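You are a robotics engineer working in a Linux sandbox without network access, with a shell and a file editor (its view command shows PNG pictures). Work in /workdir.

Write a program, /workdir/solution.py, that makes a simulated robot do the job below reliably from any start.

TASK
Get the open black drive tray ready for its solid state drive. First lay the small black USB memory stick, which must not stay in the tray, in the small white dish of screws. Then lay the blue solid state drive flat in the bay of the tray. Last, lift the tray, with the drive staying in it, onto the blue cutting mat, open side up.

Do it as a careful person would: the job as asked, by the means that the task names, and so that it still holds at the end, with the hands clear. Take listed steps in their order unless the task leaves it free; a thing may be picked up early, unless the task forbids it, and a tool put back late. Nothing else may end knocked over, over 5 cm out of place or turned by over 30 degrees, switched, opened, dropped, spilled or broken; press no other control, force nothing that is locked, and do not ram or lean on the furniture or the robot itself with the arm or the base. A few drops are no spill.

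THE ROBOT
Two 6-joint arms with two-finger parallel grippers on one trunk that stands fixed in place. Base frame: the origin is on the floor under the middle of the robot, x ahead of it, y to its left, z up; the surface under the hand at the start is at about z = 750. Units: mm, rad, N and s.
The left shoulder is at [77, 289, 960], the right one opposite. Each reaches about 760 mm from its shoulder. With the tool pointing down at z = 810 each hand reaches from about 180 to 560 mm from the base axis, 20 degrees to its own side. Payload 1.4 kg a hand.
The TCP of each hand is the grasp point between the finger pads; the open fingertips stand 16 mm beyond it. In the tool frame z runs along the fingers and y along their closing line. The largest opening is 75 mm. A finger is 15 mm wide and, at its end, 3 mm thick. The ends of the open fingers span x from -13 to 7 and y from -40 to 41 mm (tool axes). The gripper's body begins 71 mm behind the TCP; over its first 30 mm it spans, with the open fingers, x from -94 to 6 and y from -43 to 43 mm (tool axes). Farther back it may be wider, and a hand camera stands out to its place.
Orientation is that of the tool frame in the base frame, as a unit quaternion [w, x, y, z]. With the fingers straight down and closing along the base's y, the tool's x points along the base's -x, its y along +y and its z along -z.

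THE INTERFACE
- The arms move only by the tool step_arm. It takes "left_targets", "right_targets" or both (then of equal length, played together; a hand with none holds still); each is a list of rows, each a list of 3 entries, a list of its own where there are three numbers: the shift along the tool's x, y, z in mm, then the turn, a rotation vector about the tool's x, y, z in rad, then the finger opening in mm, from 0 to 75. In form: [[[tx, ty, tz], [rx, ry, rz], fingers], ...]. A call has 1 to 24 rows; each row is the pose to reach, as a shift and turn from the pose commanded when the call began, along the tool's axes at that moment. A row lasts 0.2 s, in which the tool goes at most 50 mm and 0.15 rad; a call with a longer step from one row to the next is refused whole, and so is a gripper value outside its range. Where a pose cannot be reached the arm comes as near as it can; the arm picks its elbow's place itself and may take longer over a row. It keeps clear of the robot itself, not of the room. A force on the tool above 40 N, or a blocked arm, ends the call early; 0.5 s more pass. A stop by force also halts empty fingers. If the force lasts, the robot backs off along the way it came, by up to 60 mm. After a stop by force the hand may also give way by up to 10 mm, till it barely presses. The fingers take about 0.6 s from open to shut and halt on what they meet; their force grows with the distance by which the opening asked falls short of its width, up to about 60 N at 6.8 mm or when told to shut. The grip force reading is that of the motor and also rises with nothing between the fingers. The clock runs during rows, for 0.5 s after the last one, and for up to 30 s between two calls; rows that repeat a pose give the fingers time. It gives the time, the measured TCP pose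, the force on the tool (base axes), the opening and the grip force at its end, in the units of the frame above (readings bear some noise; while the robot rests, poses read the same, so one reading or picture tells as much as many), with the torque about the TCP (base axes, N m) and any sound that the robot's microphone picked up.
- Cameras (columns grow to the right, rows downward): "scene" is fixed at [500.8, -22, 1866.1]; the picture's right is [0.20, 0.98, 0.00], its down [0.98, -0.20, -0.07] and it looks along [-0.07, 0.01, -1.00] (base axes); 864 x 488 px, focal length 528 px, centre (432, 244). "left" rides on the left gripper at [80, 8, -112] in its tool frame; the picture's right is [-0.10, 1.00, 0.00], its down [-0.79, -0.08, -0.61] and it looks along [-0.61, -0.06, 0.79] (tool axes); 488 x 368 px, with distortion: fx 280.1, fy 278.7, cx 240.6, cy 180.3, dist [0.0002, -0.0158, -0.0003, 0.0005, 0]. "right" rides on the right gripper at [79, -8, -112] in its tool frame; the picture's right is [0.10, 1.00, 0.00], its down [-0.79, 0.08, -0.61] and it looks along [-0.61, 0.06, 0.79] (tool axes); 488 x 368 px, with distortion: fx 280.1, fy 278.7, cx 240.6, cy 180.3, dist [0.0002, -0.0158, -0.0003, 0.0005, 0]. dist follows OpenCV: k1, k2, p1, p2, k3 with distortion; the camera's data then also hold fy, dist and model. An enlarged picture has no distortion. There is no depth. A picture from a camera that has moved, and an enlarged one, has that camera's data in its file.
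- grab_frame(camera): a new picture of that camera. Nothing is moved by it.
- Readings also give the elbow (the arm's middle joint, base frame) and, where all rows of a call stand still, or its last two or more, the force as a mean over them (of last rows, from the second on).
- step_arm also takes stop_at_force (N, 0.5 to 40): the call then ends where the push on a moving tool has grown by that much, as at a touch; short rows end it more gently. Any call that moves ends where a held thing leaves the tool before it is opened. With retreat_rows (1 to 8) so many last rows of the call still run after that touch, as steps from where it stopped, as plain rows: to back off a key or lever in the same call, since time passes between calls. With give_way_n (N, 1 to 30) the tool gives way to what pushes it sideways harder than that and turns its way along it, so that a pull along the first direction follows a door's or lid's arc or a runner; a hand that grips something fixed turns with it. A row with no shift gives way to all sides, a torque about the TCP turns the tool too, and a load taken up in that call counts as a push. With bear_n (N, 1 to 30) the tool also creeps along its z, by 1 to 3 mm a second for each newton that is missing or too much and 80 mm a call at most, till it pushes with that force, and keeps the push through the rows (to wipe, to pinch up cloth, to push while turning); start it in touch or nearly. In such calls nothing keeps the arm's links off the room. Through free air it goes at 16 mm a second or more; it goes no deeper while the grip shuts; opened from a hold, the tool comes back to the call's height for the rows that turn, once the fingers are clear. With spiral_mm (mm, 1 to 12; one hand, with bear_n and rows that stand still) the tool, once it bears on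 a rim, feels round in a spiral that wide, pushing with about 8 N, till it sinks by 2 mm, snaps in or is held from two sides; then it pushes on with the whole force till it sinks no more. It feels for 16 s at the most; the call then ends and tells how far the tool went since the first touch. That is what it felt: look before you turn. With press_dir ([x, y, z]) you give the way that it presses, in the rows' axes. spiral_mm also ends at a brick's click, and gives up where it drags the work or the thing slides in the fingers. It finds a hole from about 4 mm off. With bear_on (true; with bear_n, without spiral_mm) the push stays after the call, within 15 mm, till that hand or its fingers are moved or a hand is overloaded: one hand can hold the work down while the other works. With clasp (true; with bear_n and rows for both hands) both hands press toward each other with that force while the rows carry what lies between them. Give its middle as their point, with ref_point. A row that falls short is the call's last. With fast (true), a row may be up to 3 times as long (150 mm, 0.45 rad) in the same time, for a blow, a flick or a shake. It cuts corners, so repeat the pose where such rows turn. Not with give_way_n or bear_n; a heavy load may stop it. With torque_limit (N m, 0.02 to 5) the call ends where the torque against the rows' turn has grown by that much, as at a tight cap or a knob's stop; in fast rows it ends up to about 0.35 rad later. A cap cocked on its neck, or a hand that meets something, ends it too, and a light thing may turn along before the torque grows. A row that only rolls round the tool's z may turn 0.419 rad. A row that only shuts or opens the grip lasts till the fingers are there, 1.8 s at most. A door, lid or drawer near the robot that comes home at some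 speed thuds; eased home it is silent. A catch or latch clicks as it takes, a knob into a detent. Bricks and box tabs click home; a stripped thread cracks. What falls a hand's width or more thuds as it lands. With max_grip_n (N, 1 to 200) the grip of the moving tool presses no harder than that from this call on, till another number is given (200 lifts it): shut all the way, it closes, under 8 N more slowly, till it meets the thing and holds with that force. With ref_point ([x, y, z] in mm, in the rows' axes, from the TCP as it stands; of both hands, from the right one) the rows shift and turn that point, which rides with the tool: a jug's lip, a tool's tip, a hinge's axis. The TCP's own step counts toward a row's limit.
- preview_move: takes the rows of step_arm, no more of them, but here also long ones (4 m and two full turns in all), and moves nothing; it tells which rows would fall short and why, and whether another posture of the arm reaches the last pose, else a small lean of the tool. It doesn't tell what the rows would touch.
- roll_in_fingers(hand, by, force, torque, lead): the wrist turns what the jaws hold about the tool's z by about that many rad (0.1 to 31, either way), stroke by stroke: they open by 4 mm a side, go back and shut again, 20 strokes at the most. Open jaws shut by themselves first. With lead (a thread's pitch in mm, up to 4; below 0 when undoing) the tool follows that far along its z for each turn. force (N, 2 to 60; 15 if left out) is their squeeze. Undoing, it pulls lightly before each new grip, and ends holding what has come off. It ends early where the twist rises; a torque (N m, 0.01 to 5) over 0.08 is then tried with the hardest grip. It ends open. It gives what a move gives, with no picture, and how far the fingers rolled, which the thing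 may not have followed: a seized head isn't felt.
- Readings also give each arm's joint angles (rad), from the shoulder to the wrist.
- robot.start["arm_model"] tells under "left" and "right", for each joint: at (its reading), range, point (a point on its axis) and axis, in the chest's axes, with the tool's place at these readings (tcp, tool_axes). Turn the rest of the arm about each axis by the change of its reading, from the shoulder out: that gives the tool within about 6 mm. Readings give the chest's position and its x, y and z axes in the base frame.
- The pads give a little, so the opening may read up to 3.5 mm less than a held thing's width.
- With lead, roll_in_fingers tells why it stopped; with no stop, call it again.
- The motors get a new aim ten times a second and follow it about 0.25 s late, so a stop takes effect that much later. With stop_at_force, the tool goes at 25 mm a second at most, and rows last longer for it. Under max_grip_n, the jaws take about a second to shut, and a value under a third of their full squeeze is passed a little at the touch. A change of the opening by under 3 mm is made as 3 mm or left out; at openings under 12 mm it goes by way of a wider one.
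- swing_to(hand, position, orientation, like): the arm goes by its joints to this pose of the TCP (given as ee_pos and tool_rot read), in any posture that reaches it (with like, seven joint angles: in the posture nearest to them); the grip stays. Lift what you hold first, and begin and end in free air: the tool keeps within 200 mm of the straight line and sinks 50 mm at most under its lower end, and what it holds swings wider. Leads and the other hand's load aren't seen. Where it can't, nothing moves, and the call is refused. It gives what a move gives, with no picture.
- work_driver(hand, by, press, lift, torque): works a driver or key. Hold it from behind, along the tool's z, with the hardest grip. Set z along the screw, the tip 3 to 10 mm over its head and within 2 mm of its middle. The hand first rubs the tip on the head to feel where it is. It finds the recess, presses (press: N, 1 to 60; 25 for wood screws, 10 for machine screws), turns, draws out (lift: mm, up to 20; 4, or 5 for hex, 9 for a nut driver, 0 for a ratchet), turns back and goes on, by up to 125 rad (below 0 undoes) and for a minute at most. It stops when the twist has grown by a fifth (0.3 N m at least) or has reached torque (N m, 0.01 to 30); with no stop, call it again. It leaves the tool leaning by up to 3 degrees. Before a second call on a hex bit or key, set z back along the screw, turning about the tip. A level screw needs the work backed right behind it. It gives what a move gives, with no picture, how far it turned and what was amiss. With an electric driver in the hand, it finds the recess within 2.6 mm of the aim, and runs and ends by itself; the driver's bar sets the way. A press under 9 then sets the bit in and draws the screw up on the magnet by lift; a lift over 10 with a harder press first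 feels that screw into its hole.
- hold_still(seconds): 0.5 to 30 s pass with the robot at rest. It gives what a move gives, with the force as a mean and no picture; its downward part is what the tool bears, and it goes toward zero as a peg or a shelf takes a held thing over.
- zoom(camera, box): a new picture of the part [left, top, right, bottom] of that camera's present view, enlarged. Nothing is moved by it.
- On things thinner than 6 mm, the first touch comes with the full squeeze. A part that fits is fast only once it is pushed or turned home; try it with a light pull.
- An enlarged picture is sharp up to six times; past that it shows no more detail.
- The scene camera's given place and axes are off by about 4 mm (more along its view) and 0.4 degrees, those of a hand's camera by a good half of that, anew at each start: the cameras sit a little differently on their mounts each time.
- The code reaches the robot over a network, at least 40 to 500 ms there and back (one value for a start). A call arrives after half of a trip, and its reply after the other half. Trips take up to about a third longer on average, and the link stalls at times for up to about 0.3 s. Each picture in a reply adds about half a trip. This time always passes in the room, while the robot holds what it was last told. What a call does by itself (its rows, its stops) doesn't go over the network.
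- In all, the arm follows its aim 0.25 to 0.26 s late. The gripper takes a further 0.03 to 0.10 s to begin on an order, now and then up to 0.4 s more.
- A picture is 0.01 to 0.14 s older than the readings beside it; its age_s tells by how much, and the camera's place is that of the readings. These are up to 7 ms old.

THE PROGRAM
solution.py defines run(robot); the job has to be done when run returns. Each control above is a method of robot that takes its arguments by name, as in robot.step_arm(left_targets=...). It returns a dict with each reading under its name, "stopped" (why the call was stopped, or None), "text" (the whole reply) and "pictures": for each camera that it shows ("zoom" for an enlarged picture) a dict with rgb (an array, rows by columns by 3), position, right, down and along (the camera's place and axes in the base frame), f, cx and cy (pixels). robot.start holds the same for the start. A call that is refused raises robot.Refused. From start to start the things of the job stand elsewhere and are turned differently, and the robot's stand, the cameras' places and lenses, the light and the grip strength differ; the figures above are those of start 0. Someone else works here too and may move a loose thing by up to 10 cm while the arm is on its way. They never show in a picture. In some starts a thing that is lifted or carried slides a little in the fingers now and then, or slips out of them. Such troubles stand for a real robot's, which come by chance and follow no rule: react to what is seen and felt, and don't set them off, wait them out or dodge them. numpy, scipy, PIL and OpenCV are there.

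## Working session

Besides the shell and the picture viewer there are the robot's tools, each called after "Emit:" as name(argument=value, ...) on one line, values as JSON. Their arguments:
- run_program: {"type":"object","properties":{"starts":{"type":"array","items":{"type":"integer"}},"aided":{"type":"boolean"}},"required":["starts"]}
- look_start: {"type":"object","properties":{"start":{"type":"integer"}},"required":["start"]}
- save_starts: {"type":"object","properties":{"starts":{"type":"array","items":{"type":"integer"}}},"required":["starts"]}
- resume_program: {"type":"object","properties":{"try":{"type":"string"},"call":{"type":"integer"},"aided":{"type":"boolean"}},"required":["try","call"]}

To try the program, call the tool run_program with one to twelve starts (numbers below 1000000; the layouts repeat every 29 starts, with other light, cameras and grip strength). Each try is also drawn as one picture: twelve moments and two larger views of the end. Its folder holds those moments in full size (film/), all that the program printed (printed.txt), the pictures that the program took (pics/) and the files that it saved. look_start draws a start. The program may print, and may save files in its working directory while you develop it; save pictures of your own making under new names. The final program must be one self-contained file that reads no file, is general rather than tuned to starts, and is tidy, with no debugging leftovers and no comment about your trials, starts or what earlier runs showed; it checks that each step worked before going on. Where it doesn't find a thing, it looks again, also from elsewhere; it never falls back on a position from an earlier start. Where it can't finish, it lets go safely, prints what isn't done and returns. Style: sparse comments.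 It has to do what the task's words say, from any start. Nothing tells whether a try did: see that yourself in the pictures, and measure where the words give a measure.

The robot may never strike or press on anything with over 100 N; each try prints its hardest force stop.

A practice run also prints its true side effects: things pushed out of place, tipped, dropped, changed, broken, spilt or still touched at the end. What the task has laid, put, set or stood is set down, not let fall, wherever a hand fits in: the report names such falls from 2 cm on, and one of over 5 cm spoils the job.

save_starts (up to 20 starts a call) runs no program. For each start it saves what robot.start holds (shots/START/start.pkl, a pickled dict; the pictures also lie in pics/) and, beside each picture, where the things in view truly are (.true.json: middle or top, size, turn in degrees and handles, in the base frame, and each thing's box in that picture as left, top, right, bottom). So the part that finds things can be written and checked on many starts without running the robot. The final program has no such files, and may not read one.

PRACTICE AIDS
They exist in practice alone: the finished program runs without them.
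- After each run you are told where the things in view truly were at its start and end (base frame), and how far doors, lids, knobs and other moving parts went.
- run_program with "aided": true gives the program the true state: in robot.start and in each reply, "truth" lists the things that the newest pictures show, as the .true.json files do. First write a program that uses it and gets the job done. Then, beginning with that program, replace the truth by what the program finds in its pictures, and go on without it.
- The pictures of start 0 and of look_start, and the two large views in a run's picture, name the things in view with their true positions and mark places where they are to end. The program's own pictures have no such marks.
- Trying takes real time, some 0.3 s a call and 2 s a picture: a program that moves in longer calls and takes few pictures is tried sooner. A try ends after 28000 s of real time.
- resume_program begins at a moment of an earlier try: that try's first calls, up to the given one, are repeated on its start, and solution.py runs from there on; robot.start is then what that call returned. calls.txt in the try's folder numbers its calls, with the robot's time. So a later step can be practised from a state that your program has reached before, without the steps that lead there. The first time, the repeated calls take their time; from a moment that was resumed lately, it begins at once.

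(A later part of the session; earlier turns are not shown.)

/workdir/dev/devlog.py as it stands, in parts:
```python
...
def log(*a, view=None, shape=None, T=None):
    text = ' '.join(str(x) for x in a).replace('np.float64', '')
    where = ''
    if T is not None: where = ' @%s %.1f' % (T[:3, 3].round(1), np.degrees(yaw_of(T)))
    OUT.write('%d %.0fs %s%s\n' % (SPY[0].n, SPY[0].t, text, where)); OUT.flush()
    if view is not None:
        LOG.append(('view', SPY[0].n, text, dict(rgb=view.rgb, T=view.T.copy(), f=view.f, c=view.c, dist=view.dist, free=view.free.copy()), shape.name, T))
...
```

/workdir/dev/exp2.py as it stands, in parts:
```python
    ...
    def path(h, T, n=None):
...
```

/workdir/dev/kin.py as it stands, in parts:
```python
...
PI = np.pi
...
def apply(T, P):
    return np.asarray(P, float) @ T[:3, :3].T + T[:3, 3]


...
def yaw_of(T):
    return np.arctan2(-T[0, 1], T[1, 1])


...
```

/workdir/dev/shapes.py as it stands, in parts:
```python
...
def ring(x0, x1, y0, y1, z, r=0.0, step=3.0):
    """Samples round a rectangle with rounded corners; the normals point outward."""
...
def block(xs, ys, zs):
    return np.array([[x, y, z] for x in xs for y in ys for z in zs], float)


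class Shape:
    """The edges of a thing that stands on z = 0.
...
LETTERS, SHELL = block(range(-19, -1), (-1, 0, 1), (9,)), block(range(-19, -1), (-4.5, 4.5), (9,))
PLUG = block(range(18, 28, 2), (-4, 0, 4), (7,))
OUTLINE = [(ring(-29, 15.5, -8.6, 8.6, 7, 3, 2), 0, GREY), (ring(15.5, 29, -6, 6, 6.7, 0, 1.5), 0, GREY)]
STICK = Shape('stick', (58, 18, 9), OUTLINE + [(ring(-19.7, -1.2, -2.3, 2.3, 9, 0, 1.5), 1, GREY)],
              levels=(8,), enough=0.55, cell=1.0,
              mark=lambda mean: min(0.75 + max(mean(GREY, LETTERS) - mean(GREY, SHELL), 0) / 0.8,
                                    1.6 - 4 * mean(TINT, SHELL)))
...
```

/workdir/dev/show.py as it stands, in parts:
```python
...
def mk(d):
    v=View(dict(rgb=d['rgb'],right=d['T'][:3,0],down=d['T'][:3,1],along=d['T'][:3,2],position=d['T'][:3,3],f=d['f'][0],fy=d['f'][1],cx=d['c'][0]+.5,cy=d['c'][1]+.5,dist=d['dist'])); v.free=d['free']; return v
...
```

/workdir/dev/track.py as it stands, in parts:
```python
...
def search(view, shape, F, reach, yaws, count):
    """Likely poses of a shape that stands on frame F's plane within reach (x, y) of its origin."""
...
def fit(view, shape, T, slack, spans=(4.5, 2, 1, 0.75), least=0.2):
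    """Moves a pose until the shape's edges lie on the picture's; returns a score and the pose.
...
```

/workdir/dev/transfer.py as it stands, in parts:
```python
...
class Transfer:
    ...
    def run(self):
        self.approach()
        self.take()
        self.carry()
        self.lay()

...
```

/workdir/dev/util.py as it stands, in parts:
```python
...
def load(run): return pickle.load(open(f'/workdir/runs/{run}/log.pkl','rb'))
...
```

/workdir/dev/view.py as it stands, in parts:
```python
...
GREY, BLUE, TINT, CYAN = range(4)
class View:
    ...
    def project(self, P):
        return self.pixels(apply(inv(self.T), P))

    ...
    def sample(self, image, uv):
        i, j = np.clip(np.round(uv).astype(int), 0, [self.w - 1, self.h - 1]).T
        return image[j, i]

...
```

Emit:
run_program(starts=[30,7,25,36,54], aided=true)

```text
start 30: the program ran to its end; ended at 282 s after 188 calls; force stops 0; side effects: none; picture: runs/016_start30/film.png
truly, at the start (base frame, mm): usb stick middle [264.0, 64.0, 759.0], turned -177.0 degrees; white screw dish top [342.0, -90.0, 751.0], turned 144.0 degrees; solid state drive middle [381.0, 328.0, 753.0], turned -178.0 degrees; black enclosure tray bay top [264.0, 68.0, 755.0], turned 93.0 degrees; enclosure tray middle [263.0, 84.0, 766.0], turned 93.0 degrees; blue cutting mat top [650.0, 0.0, 753.0], turned -90.0 degrees; drive screw middle [325.0, -69.0, 754.0], turned -79.0 degrees; drive screw middle [318.0, -82.0, 755.0], turned -128.0 degrees; screw dish middle [342.0, -90.0, 756.0], turned 144.0 degrees; drive screw middle [352.0, -87.0, 755.0], turned -178.0 degrees; drive screw middle [344.0, -98.0, 754.0], turned -14.0 degrees; hard drive middle [535.0, 425.0, 763.0],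 turned -86.0 degrees; cutting mat middle [649.0, 1.0, 751.0], turned -90.0 degrees
truly, at the end (base frame, mm): usb stick middle [338.0, -88.0, 762.0], turned 145.0 degrees; white screw dish top [342.0, -92.0, 751.0], turned 145.0 degrees; solid state drive middle [664.0, 100.0, 761.0], turned 165.0 degrees; black enclosure tray bay top [664.0, 100.0, 758.0], turned 165.0 degrees; enclosure tray middle [648.0, 104.0, 769.0], turned 165.0 degrees; blue cutting mat top [650.0, 0.0, 753.0], turned -90.0 degrees; hard drive middle [535.0, 425.0, 763.0], turned -86.0 degrees; hard drive middle [525.0, 620.0, 763.0], turned -95.0 degrees; square usb plug middle [546.0, -481.0, 756.0], turned 160.0 degrees; screwdriver middle [574.0, -348.0, 757.0], turned -153.0 degrees
truly, parts that move: black enclosure power switch turns from -12 (shut) to 12 (open) degrees: -12 at the start, -12 to -12 on the way, -12 at the end; screw box lid turns from 0 (shut) to 150 (open) degrees: -0 at the start, -0 to -0 on the way, -0 at the end; grey enclosure power switch turns from -12 (shut) to 12 (open) degrees: -12 at the start, -12 to -12 on the way, -12 at the end
dropped on purpose
the drive has been moved

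start 7: the program ran to its end; ended at 334 s after 223 calls; force stops 0; side effects: none; picture: runs/016_start7/film.png
truly, at the start (base frame, mm): usb stick middle [344.0, -55.0, 759.0], turned 118.0 degrees; white screw dish top [405.0, -212.0, 751.0], turned 105.0 degrees; solid state drive middle [213.0, 172.0, 753.0], turned 90.0 degrees; black enclosure tray bay top [348.0, -54.0, 755.0], turned 28.0 degrees; enclosure tray middle [362.0, -46.0, 766.0], turned 28.0 degrees; blue cutting mat top [650.0, -50.0, 753.0], turned -90.0 degrees; drive screw middle [392.0, -190.0, 755.0], turned -167.0 degrees; drive screw middle [394.0, -207.0, 754.0], turned -42.0 degrees; drive screw middle [405.0, -185.0, 754.0], turned -119.0 degrees; drive screw middle [408.0, -198.0, 754.0], turned 0.0 degrees; drive screw middle [402.0, -219.0, 754.0], turned -53.0 degrees; screw dish middle [405.0, -212.0, 756.0], turned 105.0 degrees; drive screw middle [415.0, -216.0, 755.0], turned 143.0 degrees; hard drive middle [535.0, 375.0, 763.0], turned -86.0 degrees; cutting mat middle [649.0, -49.0, 751.0], turned -90.0 degrees; screwdriver middle [574.0, -398.0, 757.0], turned -153.0 degrees
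truly, at the end (base frame, mm): usb stick middle [404.0, -207.0, 762.0], turned -76.0 degrees; white screw dish top [405.0, -213.0, 751.0], turned 105.0 degrees; solid state drive middle [584.0, -143.0, 761.0], turned -90.0 degrees; black enclosure tray bay top [581.0, -141.0, 758.0], turned -90.0 degrees; enclosure tray middle [581.0, -157.0, 769.0], turned -90.0 degrees; blue cutting mat top [650.0, -50.0, 753.0], turned -90.0 degrees; hard drive middle [525.0, 570.0, 763.0], turned -95.0 degrees; hard drive middle [535.0, 375.0, 763.0], turned -86.0 degrees; square usb plug middle [546.0, -531.0, 756.0], turned 160.0 degrees; screwdriver middle [574.0, -398.0, 757.0], turned -153.0 degrees; drive screw middle [402.0, -219.0, 754.0], turned -53.0 degrees; drive screw middle [394.0, -207.0, 754.0], turned -42.0 degrees; screw dish middle [405.0, -213.0, 756.0], turned 105.0 degrees; drive screw middle [415.0, -216.0, 755.0], turned 143.0 degrees; drive screw middle [392.0, -191.0, 755.0], turned -167.0 degrees; drive screw middle [408.0, -199.0, 754.0], turned 0.0 degrees
truly, parts that move: black enclosure power switch turns from -12 (shut) to 12 (open) degrees: -12 at the start, -12 to -12 on the way, -12 at the end; grey enclosure power switch turns from -12 (shut) to 12 (open) degrees: -12 at the start, -12 to -12 on the way, -12 at the end
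dropped on purpose
the right arm stopped short: stopped in row 10 (right hand): the held thing left the tool; the commanded pose is now the measured one

start 25: the program ran to its end; ended at 387 s after 277 calls; force stops 0; side effects: none; picture: runs/016_start25/film.png
truly, at the start (base frame, mm): usb stick middle [415.0, -56.0, 759.0], turned -2.0 degrees; white screw dish top [294.0, -277.0, 751.0], turned 86.0 degrees; solid state drive middle [234.0, 197.0, 753.0], turned 60.0 degrees; black enclosure tray bay top [415.0, -60.0, 755.0], turned -92.0 degrees; enclosure tray middle [414.0, -76.0, 766.0], turned -92.0 degrees; blue cutting mat top [650.0, -50.0, 753.0], turned -90.0 degrees; drive screw middle [302.0, -284.0, 755.0], turned 124.0 degrees; drive screw middle [301.0, -265.0, 754.0], turned -19.0 degrees; drive screw middle [300.0, -304.0, 754.0], turned -165.0 degrees; drive screw middle [302.0, -251.0, 754.0], turned -138.0 degrees; screw dish middle [294.0, -277.0, 756.0], turned 86.0 degrees; drive screw middle [288.0, -283.0, 754.0], turned -72.0 degrees; drive screw middle [285.0, -269.0, 754.0], turned -61.0 degrees; drive screw middle [288.0, -252.0, 755.0], turned 174.0 degrees; black enclosure power switch middle [419.0, -171.0, 767.0], turned to -12.0 degrees (shut -12.0, open 12.0); screwdriver middle [574.0, -398.0, 757.0], turned -153.0 degrees
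truly, at the end (base frame, mm): usb stick middle [404.0, -191.0, 759.0], turned 20.0 degrees; white screw dish top [294.0, -277.0, 751.0], turned 86.0 degrees; solid state drive middle [234.0, 197.0, 753.0], turned 60.0 degrees; black enclosure tray bay top [415.0, -60.0, 755.0], turned -92.0 degrees; enclosure tray middle [414.0, -76.0, 766.0], turned -92.0 degrees; blue cutting mat top [650.0, -50.0, 753.0], turned -90.0 degrees; screw dish middle [294.0, -277.0, 756.0], turned 86.0 degrees; drive screw middle [288.0, -252.0, 755.0], turned 174.0 degrees; drive screw middle [302.0, -251.0, 754.0], turned -138.0 degrees; square usb plug middle [546.0, -531.0, 756.0], turned 160.0 degrees; hard drive middle [535.0, 375.0, 763.0], turned -86.0 degrees; screwdriver middle [574.0, -398.0, 757.0], turned -153.0 degrees
truly, parts that move: black enclosure power switch turns from -12 (shut) to 12 (open) degrees: -12 at the start, -12 to -12 on the way, -12 at the end; screw box lid turns from 0 (shut) to 150 (open) degrees: -0 at the start, -0 to -0 on the way, -0 at the end
dropped on purpose
the stick is not where it was
the stick is not where it was
the stick was not found
the stick was not found
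the stick was not found
there is no room for the fingers at the stick
the stick was not found
the stick is not where it was
the stick is not where it was
the stick was not found
the stick was not found
the stick is not where it was
the stick is not where it was
the stick was not found
Not done: the USB stick is not in the dish
Not done: the drive is not in the bay
Not done: the tray is not on the mat

start 36: the program ran to its end; ended at 392 s after 292 calls; force stops 0; side effects: none; picture: runs/016_start36/film.png
truly, at the start (base frame, mm): usb stick middle [344.0, -55.0, 759.0], turned 118.0 degrees; white screw dish top [405.0, -212.0, 751.0], turned 105.0 degrees; solid state drive middle [213.0, 172.0, 753.0], turned 90.0 degrees; black enclosure tray bay top [348.0, -54.0, 755.0], turned 28.0 degrees; enclosure tray middle [362.0, -46.0, 766.0], turned 28.0 degrees; blue cutting mat top [650.0, -50.0, 753.0], turned -90.0 degrees; drive screw middle [392.0, -190.0, 755.0], turned -167.0 degrees; drive screw middle [394.0, -207.0, 754.0], turned -42.0 degrees; screw dish middle [405.0, -212.0, 756.0], turned 105.0 degrees; drive screw middle [402.0, -219.0, 754.0], turned -53.0 degrees; drive screw middle [415.0, -216.0, 755.0], turned 143.0 degrees; drive screw middle [403.0, -240.0, 755.0], turned 132.0 degrees; drive screw middle [420.0, -236.0, 754.0], turned -146.0 degrees; cutting mat middle [649.0, -49.0, 751.0], turned -90.0 degrees; screwdriver middle [574.0, -398.0, 757.0], turned -153.0 degrees
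truly, at the end (base frame, mm): usb stick middle [397.0, -116.0, 754.0], turned 168.0 degrees; white screw dish top [405.0, -213.0, 751.0], turned 105.0 degrees; solid state drive middle [213.0, 172.0, 753.0], turned 90.0 degrees; black enclosure tray bay top [348.0, -54.0, 755.0], turned 28.0 degrees; enclosure tray middle [362.0, -46.0, 766.0], turned 28.0 degrees; blue cutting mat top [650.0, -50.0, 753.0], turned -90.0 degrees; hard drive middle [525.0, 570.0, 763.0], turned -95.0 degrees; hard drive middle [535.0, 375.0, 763.0], turned -86.0 degrees; square usb plug middle [546.0, -531.0, 756.0], turned 160.0 degrees; drive screw middle [403.0, -240.0, 755.0], turned 133.0 degrees; screwdriver middle [574.0, -398.0, 757.0], turned -153.0 degrees; drive screw middle [402.0, -219.0, 754.0], turned -52.0 degrees; drive screw middle [394.0, -207.0, 754.0], turned -42.0 degrees; screw dish middle [405.0, -213.0, 756.0], turned 105.0 degrees; drive screw middle [415.0, -216.0, 755.0], turned 143.0 degrees; drive screw middle [392.0, -191.0, 755.0], turned -166.0 degrees
dropped on purpose
the stick is not where it was
the stick is not where it was
the stick is not where it was
the stick is not where it was
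the stick is not where it was
the stick is not where it was
the stick is not where it was
the stick is not where it was
the stick is not where it was
the stick is not where it was
the stick is not where it was
the stick is not where it was
the stick is not where it was
Not done: the USB stick is not in the dish
Not done: the drive is not in the bay
Not done: the tray is not on the mat

start 54: the program ran to its end; ended at 361 s after 238 calls; force stops 0; side effects: none; picture: runs/016_start54/film.png
truly, at the start (base frame, mm): usb stick middle [415.0, -56.0, 759.0], turned -2.0 degrees; white screw dish top [294.0, -277.0, 751.0], turned 86.0 degrees; solid state drive middle [234.0, 197.0, 753.0], turned 60.0 degrees; black enclosure tray bay top [415.0, -60.0, 755.0], turned -92.0 degrees; enclosure tray middle [414.0, -76.0, 766.0], turned -92.0 degrees; blue cutting mat top [650.0, -50.0, 753.0], turned -90.0 degrees; drive screw middle [302.0, -251.0, 754.0], turned -138.0 degrees; drive screw middle [288.0, -252.0, 755.0], turned 174.0 degrees; drive screw middle [301.0, -265.0, 754.0], turned -19.0 degrees; drive screw middle [285.0, -269.0, 754.0], turned -61.0 degrees; drive screw middle [302.0, -284.0, 755.0], turned 124.0 degrees; screw dish middle [294.0, -277.0, 756.0], turned 86.0 degrees; drive screw middle [288.0, -283.0, 754.0], turned -72.0 degrees; drive screw middle [300.0, -304.0, 754.0], turned -165.0 degrees; drive screw middle [283.0, -303.0, 755.0], turned 113.0 degrees; black enclosure power switch middle [419.0, -171.0, 767.0], turned to -12.0 degrees (shut -12.0, open 12.0)
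truly, at the end (base frame, mm): usb stick middle [293.0, -277.0, 759.0], turned 92.0 degrees; white screw dish top [294.0, -277.0, 751.0], turned 86.0 degrees; solid state drive middle [597.0, -118.0, 761.0], turned 90.0 degrees; black enclosure tray bay top [597.0, -118.0, 758.0], turned -90.0 degrees; enclosure tray middle [597.0, -134.0, 769.0], turned -90.0 degrees; blue cutting mat top [650.0, -50.0, 753.0], turned -90.0 degrees; screw dish middle [294.0, -277.0, 756.0], turned 86.0 degrees; hard drive middle [525.0, 570.0, 763.0], turned -95.0 degrees; square usb plug middle [546.0, -531.0, 756.0], turned 160.0 degrees; hard drive middle [535.0, 375.0, 763.0], turned -86.0 degrees; screwdriver middle [574.0, -398.0, 757.0], turned -153.0 degrees; plastic backing card middle [520.0, 735.0, 750.0], turned 0.0 degrees
truly, parts that move: black enclosure power switch turns from -12 (shut) to 12 (open) degrees: -12 at the start, -12 to -12 on the way, -12 at the end
dropped on purpose
the stick is not where it was
there is no room for the fingers at the stick
there is no room for the fingers at the stick
there is no room for the fingers at the stick
there is no way to grasp the stick
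there is no room for the fingers at the stick
the right arm stopped short: out of reach
```

```bash
cd /workdir/dev; for s in 25 36 54; do echo == $s; grep -v drift ../runs/016_start$s/dev.txt | cut -c1-170 | sed 's/  */ /g' | awk '$1>=36 && $1<=72' | grep -v "area dish\|area tray\|calibr"; done; python3 show.py 016_start25,016_start36,016_start54 '(resting|close|inside|sight|sweep) stick' 39-62 raw
```

```text
== 25
37 58s beside stick dish 0.43 [-28.3 -23. 5. ] @[ 284.4 -239.9 769.1] 84.6
38 58s resting stick 0.4 [-28.3 -23.1 5. ] tilt [0. 0.] @[ 284.2 -239.9 769.1] 85.6
38 58s beside stick tray 0.57 [28.9 -6.1 5. ] @[ 415.3 -106.1 753.1] 179.6
39 58s area stick [ 377. -182.] 0.46 @[ 412.4 -194.6 748.8] 24.8
40 58s area stick [ 377. -182.] 0.38 @[ 312.1 -230.7 749.7] -4.3
40 58s plan stick right 0.68 pitch 0 on [-5. 0. 2.5] at [ 420. -106. 774.] 0 to [ 305. -270. 758.] -94 ease 1.0
43 70s sight dish 0.86 shift [-10.1 -7.8 3.4] tilt [ 0.1 -0. ] @[ 295. -277.6 753.4] -93.4
45 75s sight tray 0.94 shift [-10.8 4.9 1.6] tilt [ 0. -1.8] @[411.6 -72.5 751.6] -91.0
46 75s inside stick 0.43 [ 49.8 -33.9 5. ] tilt [-0. -0.] @[ 376.8 -125.4 755.5] 178.7
46 75s PRINT the stick is not where it was
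50 82s beside stick dish 0.42 [-48.8 6. 5. ] @[ 314.8 -221.5 769.3] 173.4
51 82s resting stick 0.38 [-46.4 3.6 -0. ] tilt [ 0. -0.] @[ 312.2 -223.7 764.2] 173.7
51 82s beside stick tray 0.54 [114.4 -6.7 5. ] @[ 412.3 -191.6 752.9] 33.5
52 82s resting stick 0.44 [115.4 -7.3 0. ] tilt [-0. 0.] @[ 411.6 -192.6 748. ] 19.1
53 82s area stick [ 415. -106.] 0.43 @[ 436.6 -108.7 750.4] -1.5
54 82s area stick [ 415. -106.] 0.43 @[ 309.3 -230.7 749.6] 174.8
55 82s close stick 0.4 @[ 313.4 -228.5 748.4] -5.0
57 92s sweep stick 0.71 @[ 393.8 -129.5 761.4] 0.2
58 92s sight stick 0.53 shift [ 0.2 -0.6 -0.2] tilt [-0.6 1.4] @[ 394. -130.1 761.2] -1.2
60 94s sweep stick 0.49 @[ 412.8 -126.8 738.8] 1.9
61 94s sight stick 0.42 shift [ 1. -0. 0.4] tilt [0.2 0.4] @[ 413.8 -126.9 739.2] -1.0
63 96s sweep stick 0.64 @[ 400.4 -134.5 745.8] -2.8
64 96s sight stick 0.57 shift [2.3 0.7 0.3] tilt [-0.5 -1.7] @[ 402.8 -133.8 746.1] -0.2
65 102s plan stick right 0.69 pitch 0 on [-5. 0. 2.5] at [420. -95. 768.] 0 to [ 305. -270. 758.] 86 ease 1.0
65 102s nudge [23. 39. 0.] right -0.18
68 110s sight tray 0.94 shift [-9.5 -1.5 0.5] tilt [-0.3 0.7] @[412.8 -79. 750.5] -91.0
69 110s inside stick 0.41 [ 48.7 -25.6 5. ] tilt [-0. 0.] @[ 385.6 -125.7 756.1] -1.0
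69 110s PRINT the stick is not where it was
== 36
38 60s beside stick dish 0.56 [-68.9 -10.8 4.9] @[ 371.7 -151.7 772.1] 163.8
39 60s resting stick 0.6 [-69.1 -9.1 -0. ] tilt [ 0. -0.] @[ 373.3 -151.1 767.1] 169.1
39 60s beside stick tray 0.41 [ 55.3 -13.4 5. ] @[417.2 -40.6 754.4] 110.9
40 60s resting stick 0.39 [ 54.7 -27.4 5. ] tilt [-0. 0.] @[423.2 -53.1 754.4] 118.4
41 60s area stick [ 379. -114.] 0.47 @[ 378.5 -151.1 749.1] 169.2
42 60s area stick [ 379. -114.] 0.64 @[ 377.1 -155.6 751.2] 168.3
43 60s close stick 0.64 @[ 377.5 -156.2 749.1] 169.1
43 60s plan stick right 0.6 pitch 0 on [-5. 0. 2.5] at [ 392. -140. 768.] -11 to [ 400. -215. 758.] 105 ease 1.0
43 60s nudge [10. 17. 0.] right 1.0
45 69s sight dish 0.94 shift [ 2.7 10.2 2.4] tilt [ 0.9 -1.9] @[ 403. -205.1 752.4] -71.6
46 69s inside stick 0.6 [-68.4 -9.3 -0.2] tilt [ 0. -0.] @[ 374.5 -147.1 754.3] 170.8
46 69s plan stick right 0.59 pitch 0 on [-5. 0. 2.5] at [ 379. -148. 773.] -9 to [ 400. -215. 758.] 105 ease 1.0
46 69s plan stick right 0.59 pitch 0 on [-5. 0. 2.5] at [ 379. -148. 773.] -9 to [ 400. -215. 758.] 105 ease 1.0
48 72s sight dish 0.89 shift [2.6 4.4 3.1] tilt [-0.2 -0.4] @[ 402.9 -210.9 753.1] -71.9
50 76s sight tray 0.95 shift [-6.1 4.4 -0.7] tilt [-0.2 0.5] @[355.9 -49.8 749.3] 30.9
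51 76s inside stick 0.65 [-34.1 -97.7 0.1] tilt [ 0. -0.] @[ 376.4 -150. 750.3] 170.2
53 79s sight tray 0.91 shift [ 0.7 -1.7 -0.2] tilt [0. 0.1] @[356.3 -50.4 750. ] 30.5
54 79s inside stick 0.5 [-34. -97.6 0.1] tilt [ 0. -0.] @[ 376.6 -151.6 750.3] 169.9
54 79s PRINT the stick is not where it was
58 86s beside stick dish 0.54 [-68.8 -11. 4.9] @[ 371.7 -151.8 772. ] 163.6
59 86s resting stick 0.6 [-68.7 -9.3 -0. ] tilt [0. 0.] @[ 373.3 -151.5 767.1] 168.0
59 86s beside stick tray 0.5 [-69.1 -68.5 5. ] @[ 332.4 -147. 754.7] -8.8
60 86s resting stick 0.49 [-67.4 -68.7 0. ] tilt [-0. 0.] @[ 334. -146.3 749.7] -14.2
61 86s area stick [ 376. -150.] 0.64 @[ 377.5 -156.2 749.4] 169.0
62 86s area stick [ 376. -150.] 0.64 @[ 377. -155.3 751.8] 168.8
63 86s close stick 0.64 @[ 377.4 -156.1 749.5] 169.2
63 86s plan stick right 0.6 pitch 0 on [-5. 0. 2.5] at [ 392. -140. 768.] -11 to [ 400. -215. 758.] 105 ease 1.0
63 86s nudge [10. 17. 0.] right 1.0
65 95s sight dish 0.94 shift [4.3 7.3 4.3] tilt [ 0.2 -0.4] @[ 404.5 -208.1 754.3] -71.6
66 95s inside stick 0.61 [-68.5 -9.3 -0.2] tilt [ 0. -0.] @[ 374.6 -146.8 754.6] 170.8
66 95s plan stick right 0.59 pitch 0 on [-5. 0. 2.5] at [ 380. -148. 773.] -9 to [ 400. -215. 758.] 105 ease 1.0
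66 95s plan stick right 0.59 pitch 0 on [-5. 0. 2.5] at [ 380. -148. 773.] -9 to [ 400. -215. 758.] 105 ease 1.0
68 98s sight dish 0.9 shift [2.5 4.1 3. ] tilt [-0.2 -0.2] @[ 402.8 -211.3 753. ] -71.9
70 102s sight tray 0.95 shift [-6.3 4.3 -0.5] tilt [-0.1 0.5] @[355.6 -50. 749.5] 30.9
71 102s inside stick 0.65 [-34.1 -97.8 0.1] tilt [-0. -0.] @[ 376.3 -150.3 750.5] 170.2
== 54
37 63s beside stick dish 0.46 [-41.2 0.6 5. ] @[ 292.1 -319.4 773.5] 170.9
38 63s resting stick 0.38 [-42.5 1.8 3.3] tilt [ 3. -1.] @[ 290.9 -320.6 771.8] 174.0
38 63s beside stick tray 0.61 [110.3 7.3 5. ] @[ 423.7 -193.1 758.4] 9.7
39 63s resting stick 0.6 [114.6 10.4 -0. ] tilt [-0. -0.] @[ 426.6 -197.5 753.4] 18.0
40 63s area stick [ 375. -182.] 0.34 @[ 390.6 -150. 749.5] 178.2
41 63s area stick [ 375. -182.] 0.67 @[ 429.9 -200.2 747. ] 20.9
42 63s close stick 0.62 @[ 428.4 -198.6 749. ] 18.0
42 63s plan stick right 1.15 pitch 22 on [-3.5 0. 4.7] at [ 435. -210. 769.] 18 to [ 296. -278. 758.] 86 ease 1.0
42 63s nudge [ 17. -10. 0.] right 1.0
44 73s sight tray 0.7 shift [-8.5 11.1 0.4] tilt [ 0.4 -0.9] @[411.6 -71.5 750.4] -91.2
45 73s inside stick 0.63 [114. 10.1 0. ] tilt [ 0. -0.] @[ 420.1 -187.6 748.5] 17.7
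45 73s plan stick right 1.35 pitch 30 on [-3. 0. 5.4] at [ 427. -201. 768.] 18 to [ 296. -278. 758.] 86 ease 1.0
47 76s sight tray 0.77 shift [-1.4 0.1 1.8] tilt [-0.3 -0.8] @[411.1 -73.3 750.3] -91.1
48 76s inside stick 0.19 [96.1 7. -0. ] tilt [ 0. -0.] @[ 416. -170.3 748.7] -1.2
48 76s PRINT the stick is not where it was
52 84s beside stick dish 0.39 [30.1 -2.3 5. ] @[ 291.3 -308.2 773.5] 0.7
53 84s resting stick 0.39 [42.2 14.8 5. ] tilt [-0. -0.] @[ 307.5 -321.6 773.5] -4.8
53 84s beside stick tray 0.42 [-57. 70.1 5. ] @[492.1 -28. 758.3] -90.0
54 84s resting stick 0.34 [-65.5 68. 11. ] tilt [-1. 30.] @[490.3 -19.4 764.3] -100.8
55 84s area stick [ 420. -188.] 0.3 @[ 403.9 -150.6 750.9] -8.4
56 84s area stick [ 420. -188.] 0.67 @[ 402. -282.4 746.9] 20.2
57 84s close stick 0.58 @[ 401.6 -281.5 746.9] 18.1
57 84s plan stick right 0.54 pitch 0 on [-5. 0. 2.5] at [ 397. -283. 768.] 18 to [ 296. -278. 758.] 86 ease 1.0
60 98s sight dish 0.94 shift [-1.9 -2.2 3.3] tilt [0.4 1.6] @[ 294.1 -280.6 753.3] -93.5
62 102s sight stick 0.72 shift [-11.2 8.4 4.8] tilt [ 0.3 -0. ] @[ 390.4 -273.1 754.8] 17.5
64 105s sight stick 0.73 shift [-2.4 1. 0.8] tilt [0.5 0. ] @[ 388. -272.1 755.6] 17.6
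64 105s miss 40 [-1. 1.2 1.2] z 755.6
66 107s sight stick 0.75 shift [-1.1 -1. 0.5] tilt [0.5 0. ] @[ 387. -273.1 756.1] 17.7
66 107s miss 12 [-0.9 -1. 1.1] z 756.1
67 108s lower [-1. 0.5 -1. ]
68 111s gap 17.1
69 114s gap 17.1
70 114s in hand 0.75 [ 2.3 -0.4 -1. ] [ 0.2 3.6 -0.1] @[ 388.8 -272.8 792.8] 17.8
72 122s gap 17.1
24
```

View /workdir/dev/a.png

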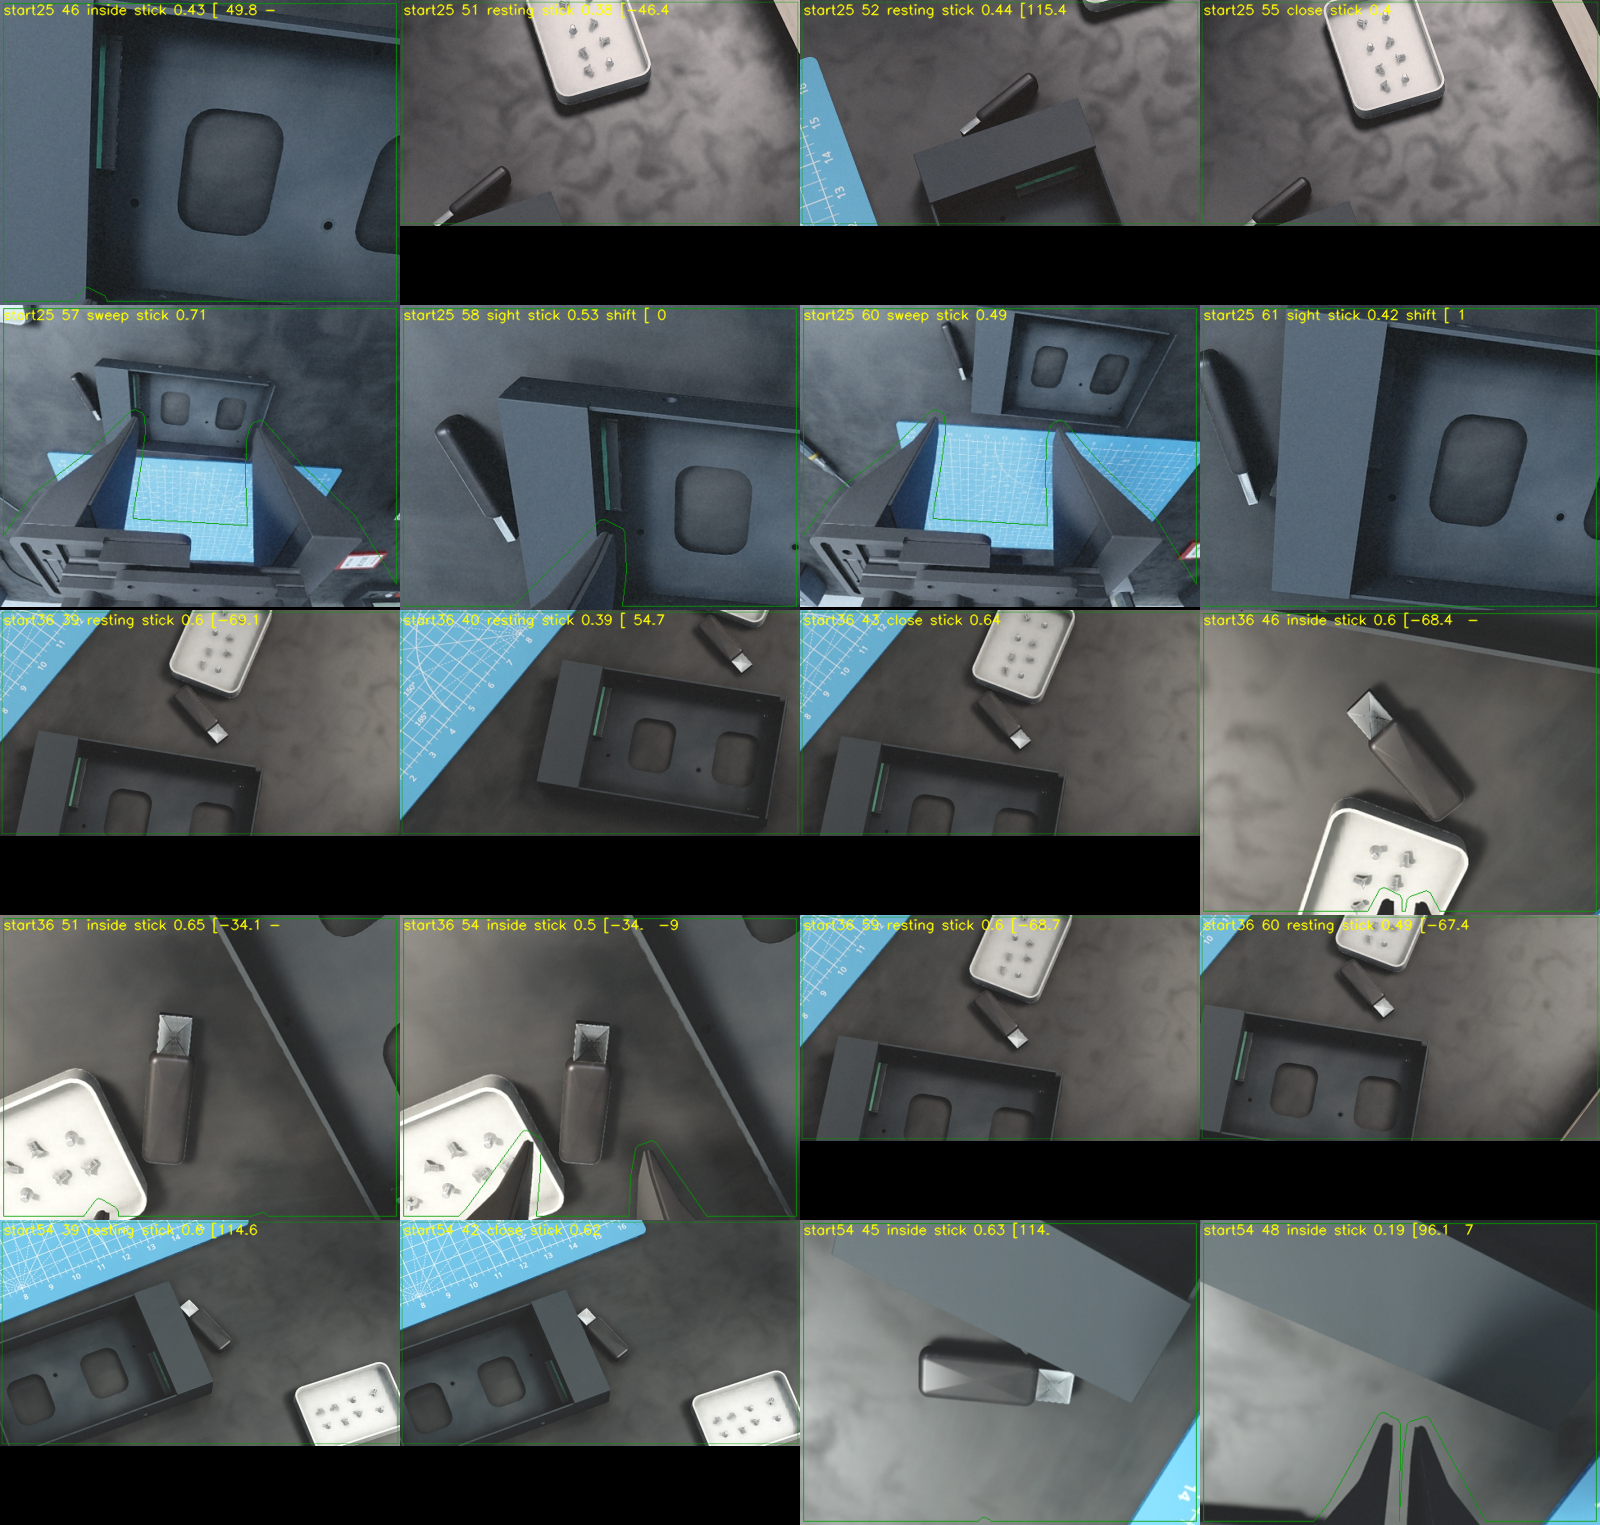

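```bash
cd /workdir/dev; grep -v drift ../runs/016_start54/dev.txt | cut -c1-230 | sed 's/  */ /g' | awk '$1>=84 && $1<=185' | grep -v "area dish\|area tray\|calibr\|beside stick tray\|gap" | head -75; echo; grep -v drift ../runs/016_start7/dev.txt | cut -c1-170 | sed 's/  */ /g' | grep -A14 -B2 "nudge" | tail -22
```

```text
91 145s beside stick dish 0.55 [ 0.3 -1.5 5. ] @[ 294.4 -278.5 773.4] 91.9
92 145s resting stick 0.35 [-56.3 63.2 20.7] tilt [-1. 18.] @[485.1 -28.4 774. ] -98.3
93 145s area stick [ 290. -281.] 0.58 @[ 300.2 -285.4 752.3] 92.0
94 145s area stick [ 290. -281.] 0.66 @[ 300.7 -286. 750.4] 92.0
95 145s close stick 0.56 @[ 300.4 -285.8 751.5] 92.0
95 145s beside drive tray 0.02 [-13.1 -11.6 5. ] @[409. -69.1 758.1] -91.6
96 145s area drive [390 0] 0.76 @[236.4 185.4 756.9] -120.3
97 145s close drive 0.99 @[239.6 190.6 756.5] 59.7
97 145s plan drive left 2.83 pitch 30 on [18. 0. 3.9] at [253. 213. 768.] -120 to [421. -66. 755.] 88 ease 0.54
103 164s sight tray 0.84 shift [-5.4 -0.1 2.4] tilt [-1.2 0.4] @[414.7 -82.7 752.4] -91.6
105 168s sight drive 0.97 shift [-10.5 10.2 -1.6] tilt [ 1.2 -1. ] @[229. 200.8 748.4] 59.2
105 168s plan drive left 1.83 pitch 30 on [-2. 0. 3.9] at [255. 204. 766.] -121 to [413. -66. 757.] 88 ease 0.71
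105 168s nudge [20. 0. 0.] left 0.91
107 174s sight drive 0.99 shift [ 2.4 -2.4 2.7] tilt [-0.4 0.2] @[234. 196.3 750.8] 59.6
107 174s plan drive left 1.71 pitch 30 on [-2. 0. 3.9] at [256. 202. 769.] -120 to [413. -66. 757.] 88 ease 0.77
109 176s sight drive 0.99 shift [-2. -1. -0.3] tilt [-0.2 0.3] @[231.2 195.7 750.5] 59.5
111 179s lower [-1.4 -0.2 -0.7]
112 180s touch 7.5 3.0 [233. 195.7 773.5]
114 186s drawn [258.4 199.2 773.7] [-12.3 2.4 6. ]
116 189s sight drive 0.99 shift [2. 4.2 0.1] tilt [ 0.1 -0.2] @[247.1 200.2 750.6] 59.0
116 189s plan drive left 2.51 pitch 22 on [18.5 0. 3.2] at [260. 221. 769.] -121 to [413. -66. 757.] 88 ease 0.6
118 194s sight tray 0.86 shift [ 1.1 -2. 1.1] tilt [-0.6 1. ] @[413.5 -83.9 753.3] -91.6
120 198s sight drive 0.97 shift [-1.2 2.8 -2. ] tilt [ 0.9 -0.4] @[246.1 202.6 748.6] 59.3
122 200s sight drive 0.95 shift [-1.3 -1.6 -0. ] tilt [-0. 0.] @[246.8 200.1 748.4] 59.2
122 200s miss 25 [-1.8 -1.7 2. ] z 748.4
127 205s sight drive 0.94 shift [-0.2 0.1 0.5] tilt [ 0. -0.] @[246.6 200.3 748.9] 59.2
127 205s miss 9 [-0.3 0.8 -0.4] z 749.0
128 207s lower [ 0.3 0.9 -0.1]
131 211s in hand 0.95 [-0.1 -0. 0.2] [ 0.1 -0. 0.1] @[246.3 201.4 797.4] 59.4
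133 217s in hand 0.98 [ 0.5 -0.1 0.2] [ 0.1 -0.1 -0. ] @[410.2 -64.2 795.6] 88.1
134 217s again tray 0.74 shift [-0.4 -0.6 0.4] @[411.9 -82.5 753. ] -91.6
136 219s again tray 0.74 shift [ 0.8 -0.1 0.7] @[412.6 -82.6 753.7] -91.4
137 221s lower [-1. 1.3 -0.7]
138 221s in hand 0.98 [-0. 0. 0.] [ 0. 0. -0.] @[411.8 -65.7 773.7] 88.5
139 221s again tray 0.84 shift [-0.7 -0.1 -0.7] @[411.9 -82.7 753. ] -91.5
141 224s lower [-0.4 1. -0.5]
142 225s touch 5.943995847912902 2.8 [412.7 -43.1 775.8]
150 240s beside stick dish 0.55 [ 0.3 -1.5 4.9] @[ 294.5 -278.6 773.3] 91.9
151 240s resting stick 0.35 [-64.1 65. 17.9] tilt [-2. 32.] @[487. -20.6 771.2] -101.4
152 240s area stick [ 300. -285.] 0.57 @[ 300.1 -285.3 752.4] 92.0
153 240s area stick [ 300. -285.] 0.64 @[ 300.6 -286. 750.5] 92.1
154 240s close stick 0.57 @[ 300.3 -285.6 751.7] 92.0
154 240s beside drive tray 0.98 [-15.7 0.3 5.2] @[420.7 -66.8 758.4] 88.1
156 240s plan tray right 1.51 pitch 22 on [ -1.5 -52. 17.2] at [368. -85. 782.] 88 to [ 606. -143. 753.] -90 ease 0.93
159 255s sight tray 0.93 shift [-5.9 10.9 -0.4] tilt [ 0.1 -1.5] @[414. -71.6 749.6] -91.1
161 257s sight tray 0.9 shift [-1. 0.4 -0.3] tilt [-0.2 0. ] @[413.4 -74.6 749. ] -91.1
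161 257s miss 28 [ 0. -2. -0.3] z 748.8
163 259s sight tray 0.87 shift [ 0.3 -0.3 0.5] tilt [-0.2 0.1] @[413.4 -74.9 749.3] -91.2
163 259s miss 28 [ 0.3 -1.1 -0.5] z 749.2
164 262s lower [-0.4 0.3 0.4]
167 265s in hand 0.84 [-0.7 -0.3 -0.5] [-0.6 0.3 0.2] @[407.3 -79.7 776.1] -91.1
170 271s in hand 0.84 [1.3 0.1 1. ] [-0.1 -0.3 0. ] @[ 595.4 -136.9 779.2] -89.3
171 273s lower [ 0.2 -1.4 -1.2]
172 274s touch 9 1.8 [ 546.3 -139.4 785. ]
173 276s touch 3 4.1 [ 546.1 -138.3 784.3]
174 277s touch 3 7.2 [ 546.5 -139.1 784.4]
182 293s beside stick dish 0.55 [ 0.3 -1.5 4.9] @[ 294.5 -278.6 773.3] 91.9
183 293s resting stick 0.56 [-80.5 -48.4 5. ] tilt [-0. 0.] @[554.9 -60.2 761.3] 89.5
184 293s area stick [ 294. -279.] 0.58 @[ 300.3 -285.5 751.9] 92.0
185 293s area stick [ 294. -279.] 0.61 @[ 300.7 -286. 750.6] 91.9

114 167s sight drive 0.99 shift [-1.5 -1. -1.3] tilt [0.1 0.1] @[226.4 155.7 745.1] 87.8
116 170s lower [-0.8 0. -0.2]
117 171s touch 7.5 2.3 [229.1 153.7 767.8]
118 172s touch 3 5.1 [228.8 153.4 767.6]
120 177s drawn [259.5 157. 767.5] [-8. 2.9 7.4]
122 180s sight drive 1.0 shift [-6.5 3.8 0.5] tilt [-0.1 0.1] @[234. 159.6 745.6] 85.8
122 180s plan drive left 0.98 pitch -8 on [-0.6 0. 1. ] at [254. 161. 763.] 86 to [352. -60. 755.] 28 ease 0.92
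122 180s nudge [20. 0. 0.] left 0.81
124 181s sight drive 0.99 shift [-0.4 -2. 0.5] tilt [ 0.1 -0.1] @[233.4 157.8 746.2] 85.7
124 181s plan drive left 1.01 pitch -15 on [-1. 0. 1.5] at [254. 161. 763.] 86 to [352. -60. 755.] 28 ease 0.99
126 183s sight drive 0.99 shift [-0.9 0.2 -1.5] tilt [ 0.2 -0.1] @[232.6 157.8 744.7] 85.9
128 186s lower [-0.1 -0.2 -0.6]
129 187s touch 7.5 3.8 [236.1 154.2 768.2]
131 192s drawn [271.4 154.6 767.8] [-5.8 1.3 5.3]
133 195s sight drive 1.0 shift [-7.6 1.3 1.3] tilt [-0.3 0.3] @[239.2 159. 746. ] 85.4
133 195s plan drive right 2.26 pitch 8 on [0.6 0. 1.8] at [239. 158. 764.] 85 to [352. -60. 755.] 28 ease 0.31
138 209s sight tray 0.92 shift [-3.3 3.1 0. ] tilt [-0.5 0.2] @[363.4 -49.5 750. ] 30.7
140 213s sight drive 0.99 shift [12. 7.9 7.1] tilt [-0.2 -0.7] @[250.7 167.4 753.3] 90.5
142 215s sight drive 0.99 shift [ 2. -0.2 1. ] tilt [ 0.2 -0.1] @[252.2 165.8 754.2] 90.1
142 215s miss 25 [ 0.8 -2.1 -1. ] z 754.2
145 218s sight drive 0.98 shift [0.1 0.1 0.4] tilt [-0. -0.1] @[252.5 165.8 754.6] 90.2
145 218s miss 9 [-1.1 -0.5 1.1] z 754.6
```

```bash
cd /workdir/dev; cat > t27.py <<'E'
import sys,re; sys.path.insert(0,'/workdir/dev')
from show import *
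from multiprocessing import Pool
A=Shape('stick',(58,18,9),OUTLINE+[(ring(-19.7, -1.2, -2.3, 2.3, 9, 0, 1.5), 1, GREY)],cell=1.0)
B=Shape('stick',(58,18,9),OUTLINE,cell=1.0)
C=Shape('stick',(58,18,9),[(ring(-29, 15.5, -4.4, 4.4, 15, 3, 2), 0, GREY), (ring(15.5, 29, -2.3, 2.3, 15, 0, 1.5), 0, GREY)],cell=1.0)
SIDES=[block(range(-25,12,4),(y,),(3,)) for y in (-13,13)]
SPINE=block(range(-25,12,2),(-2,0,2),(17,)); TIP=block(range(18,28,2),(-1,0,1),(15,))
def feats(v,T):
    def mean(layer,P):
        uv=v.project(apply(T,P)); f=v.sample(v.free,uv); return float(v.sample(v.layers[layer],uv)@f)/max(int(f.sum()),1)
    s=mean(GREY,SHELL)
    return dict(let=mean(GREY,LETTERS)-s,plug=mean(GREY,PLUG)-s,side=min(mean(GREY,P) for P in SIDES)-s,tint=mean(TINT,SHELL),green=mean(TINT,LETTERS)-mean(TINT,SHELL),tip=mean(GREY,TIP)-mean(GREY,SPINE),shell=s)
def job(run):
    out=[]; L=pickle.load(open(f'/workdir/runs/{run}/log.pkl','rb')); tr=None; k=0; seen=set()
    TR={}
    for e in L:
        if e[0]=='call':
            for t in e[4].get('truth',[]):
                if t['name']=='usb stick': tr=t
            TR[e[1]]=tr
    for e in L:
        if e[0]!='view' or e[4]!='stick': continue
        n,text,T=e[1],e[2],e[5]; kind=text.split()[0]
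        if n>190 or kind=='leaning' or TR.get(n) is None or (run[:3]<'015' and n>60) or (run in('015_start30','016_start36','016_start25') and n>90): continue
        v=mk(e[3])
        reach=(110,80) if kind=='beside' else (100,100) if kind in('area','sweep') else (25,25)
        slack=(4,4,.7,.01,.01,.1) if kind in('beside','inside','resting') else (10,10,8,.005,.005,.1) if kind in('area','close') else (10,10,6,.02,.02,.1)
        for X in ([T] if kind=='in' else search(v,STICK,T,reach,PI,6)):
            for name,sh in zip('ABC',(A,B,C)):
                s,Y=fit(v,sh,X,slack)
                if s>0.4: out.append(dict(run=run,n=n,kind=kind,text=text,face=name,s=s,d=np.linalg.norm(Y[:2,3]-TR[n]['centre'][:2]),z=TR[n]['centre'][2],tr=TR[n],yaw=np.degrees(yaw_of(Y)),**feats(v,Y)))
    return out
if __name__=='__main__':
    runs=[os.path.basename(r) for r in sorted(glob.glob('/workdir/runs/01[2-6]*'))]
    with Pool(2) as p: res=sum(p.map(job,runs,1),[])
    pickle.dump(res,open('/tmp/blank.pkl','wb')); print(len(res),res[0]['tr'])
E
time OMP_NUM_THREADS=1 OPENBLAS_NUM_THREADS=1 timeout 570 python3 t27.py
```

```text
8479 {'name': 'usb stick', 'centre': [305.0, -40.0, 759.0], 'size': [58.0, 18.0, 9.0], 'yaw': 64.0, 'tilt': 0, 'foot_top_z': [755.0, 764.0]}
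real	1m52.105s
user	3m32.610s
sys	0m7.187s
```

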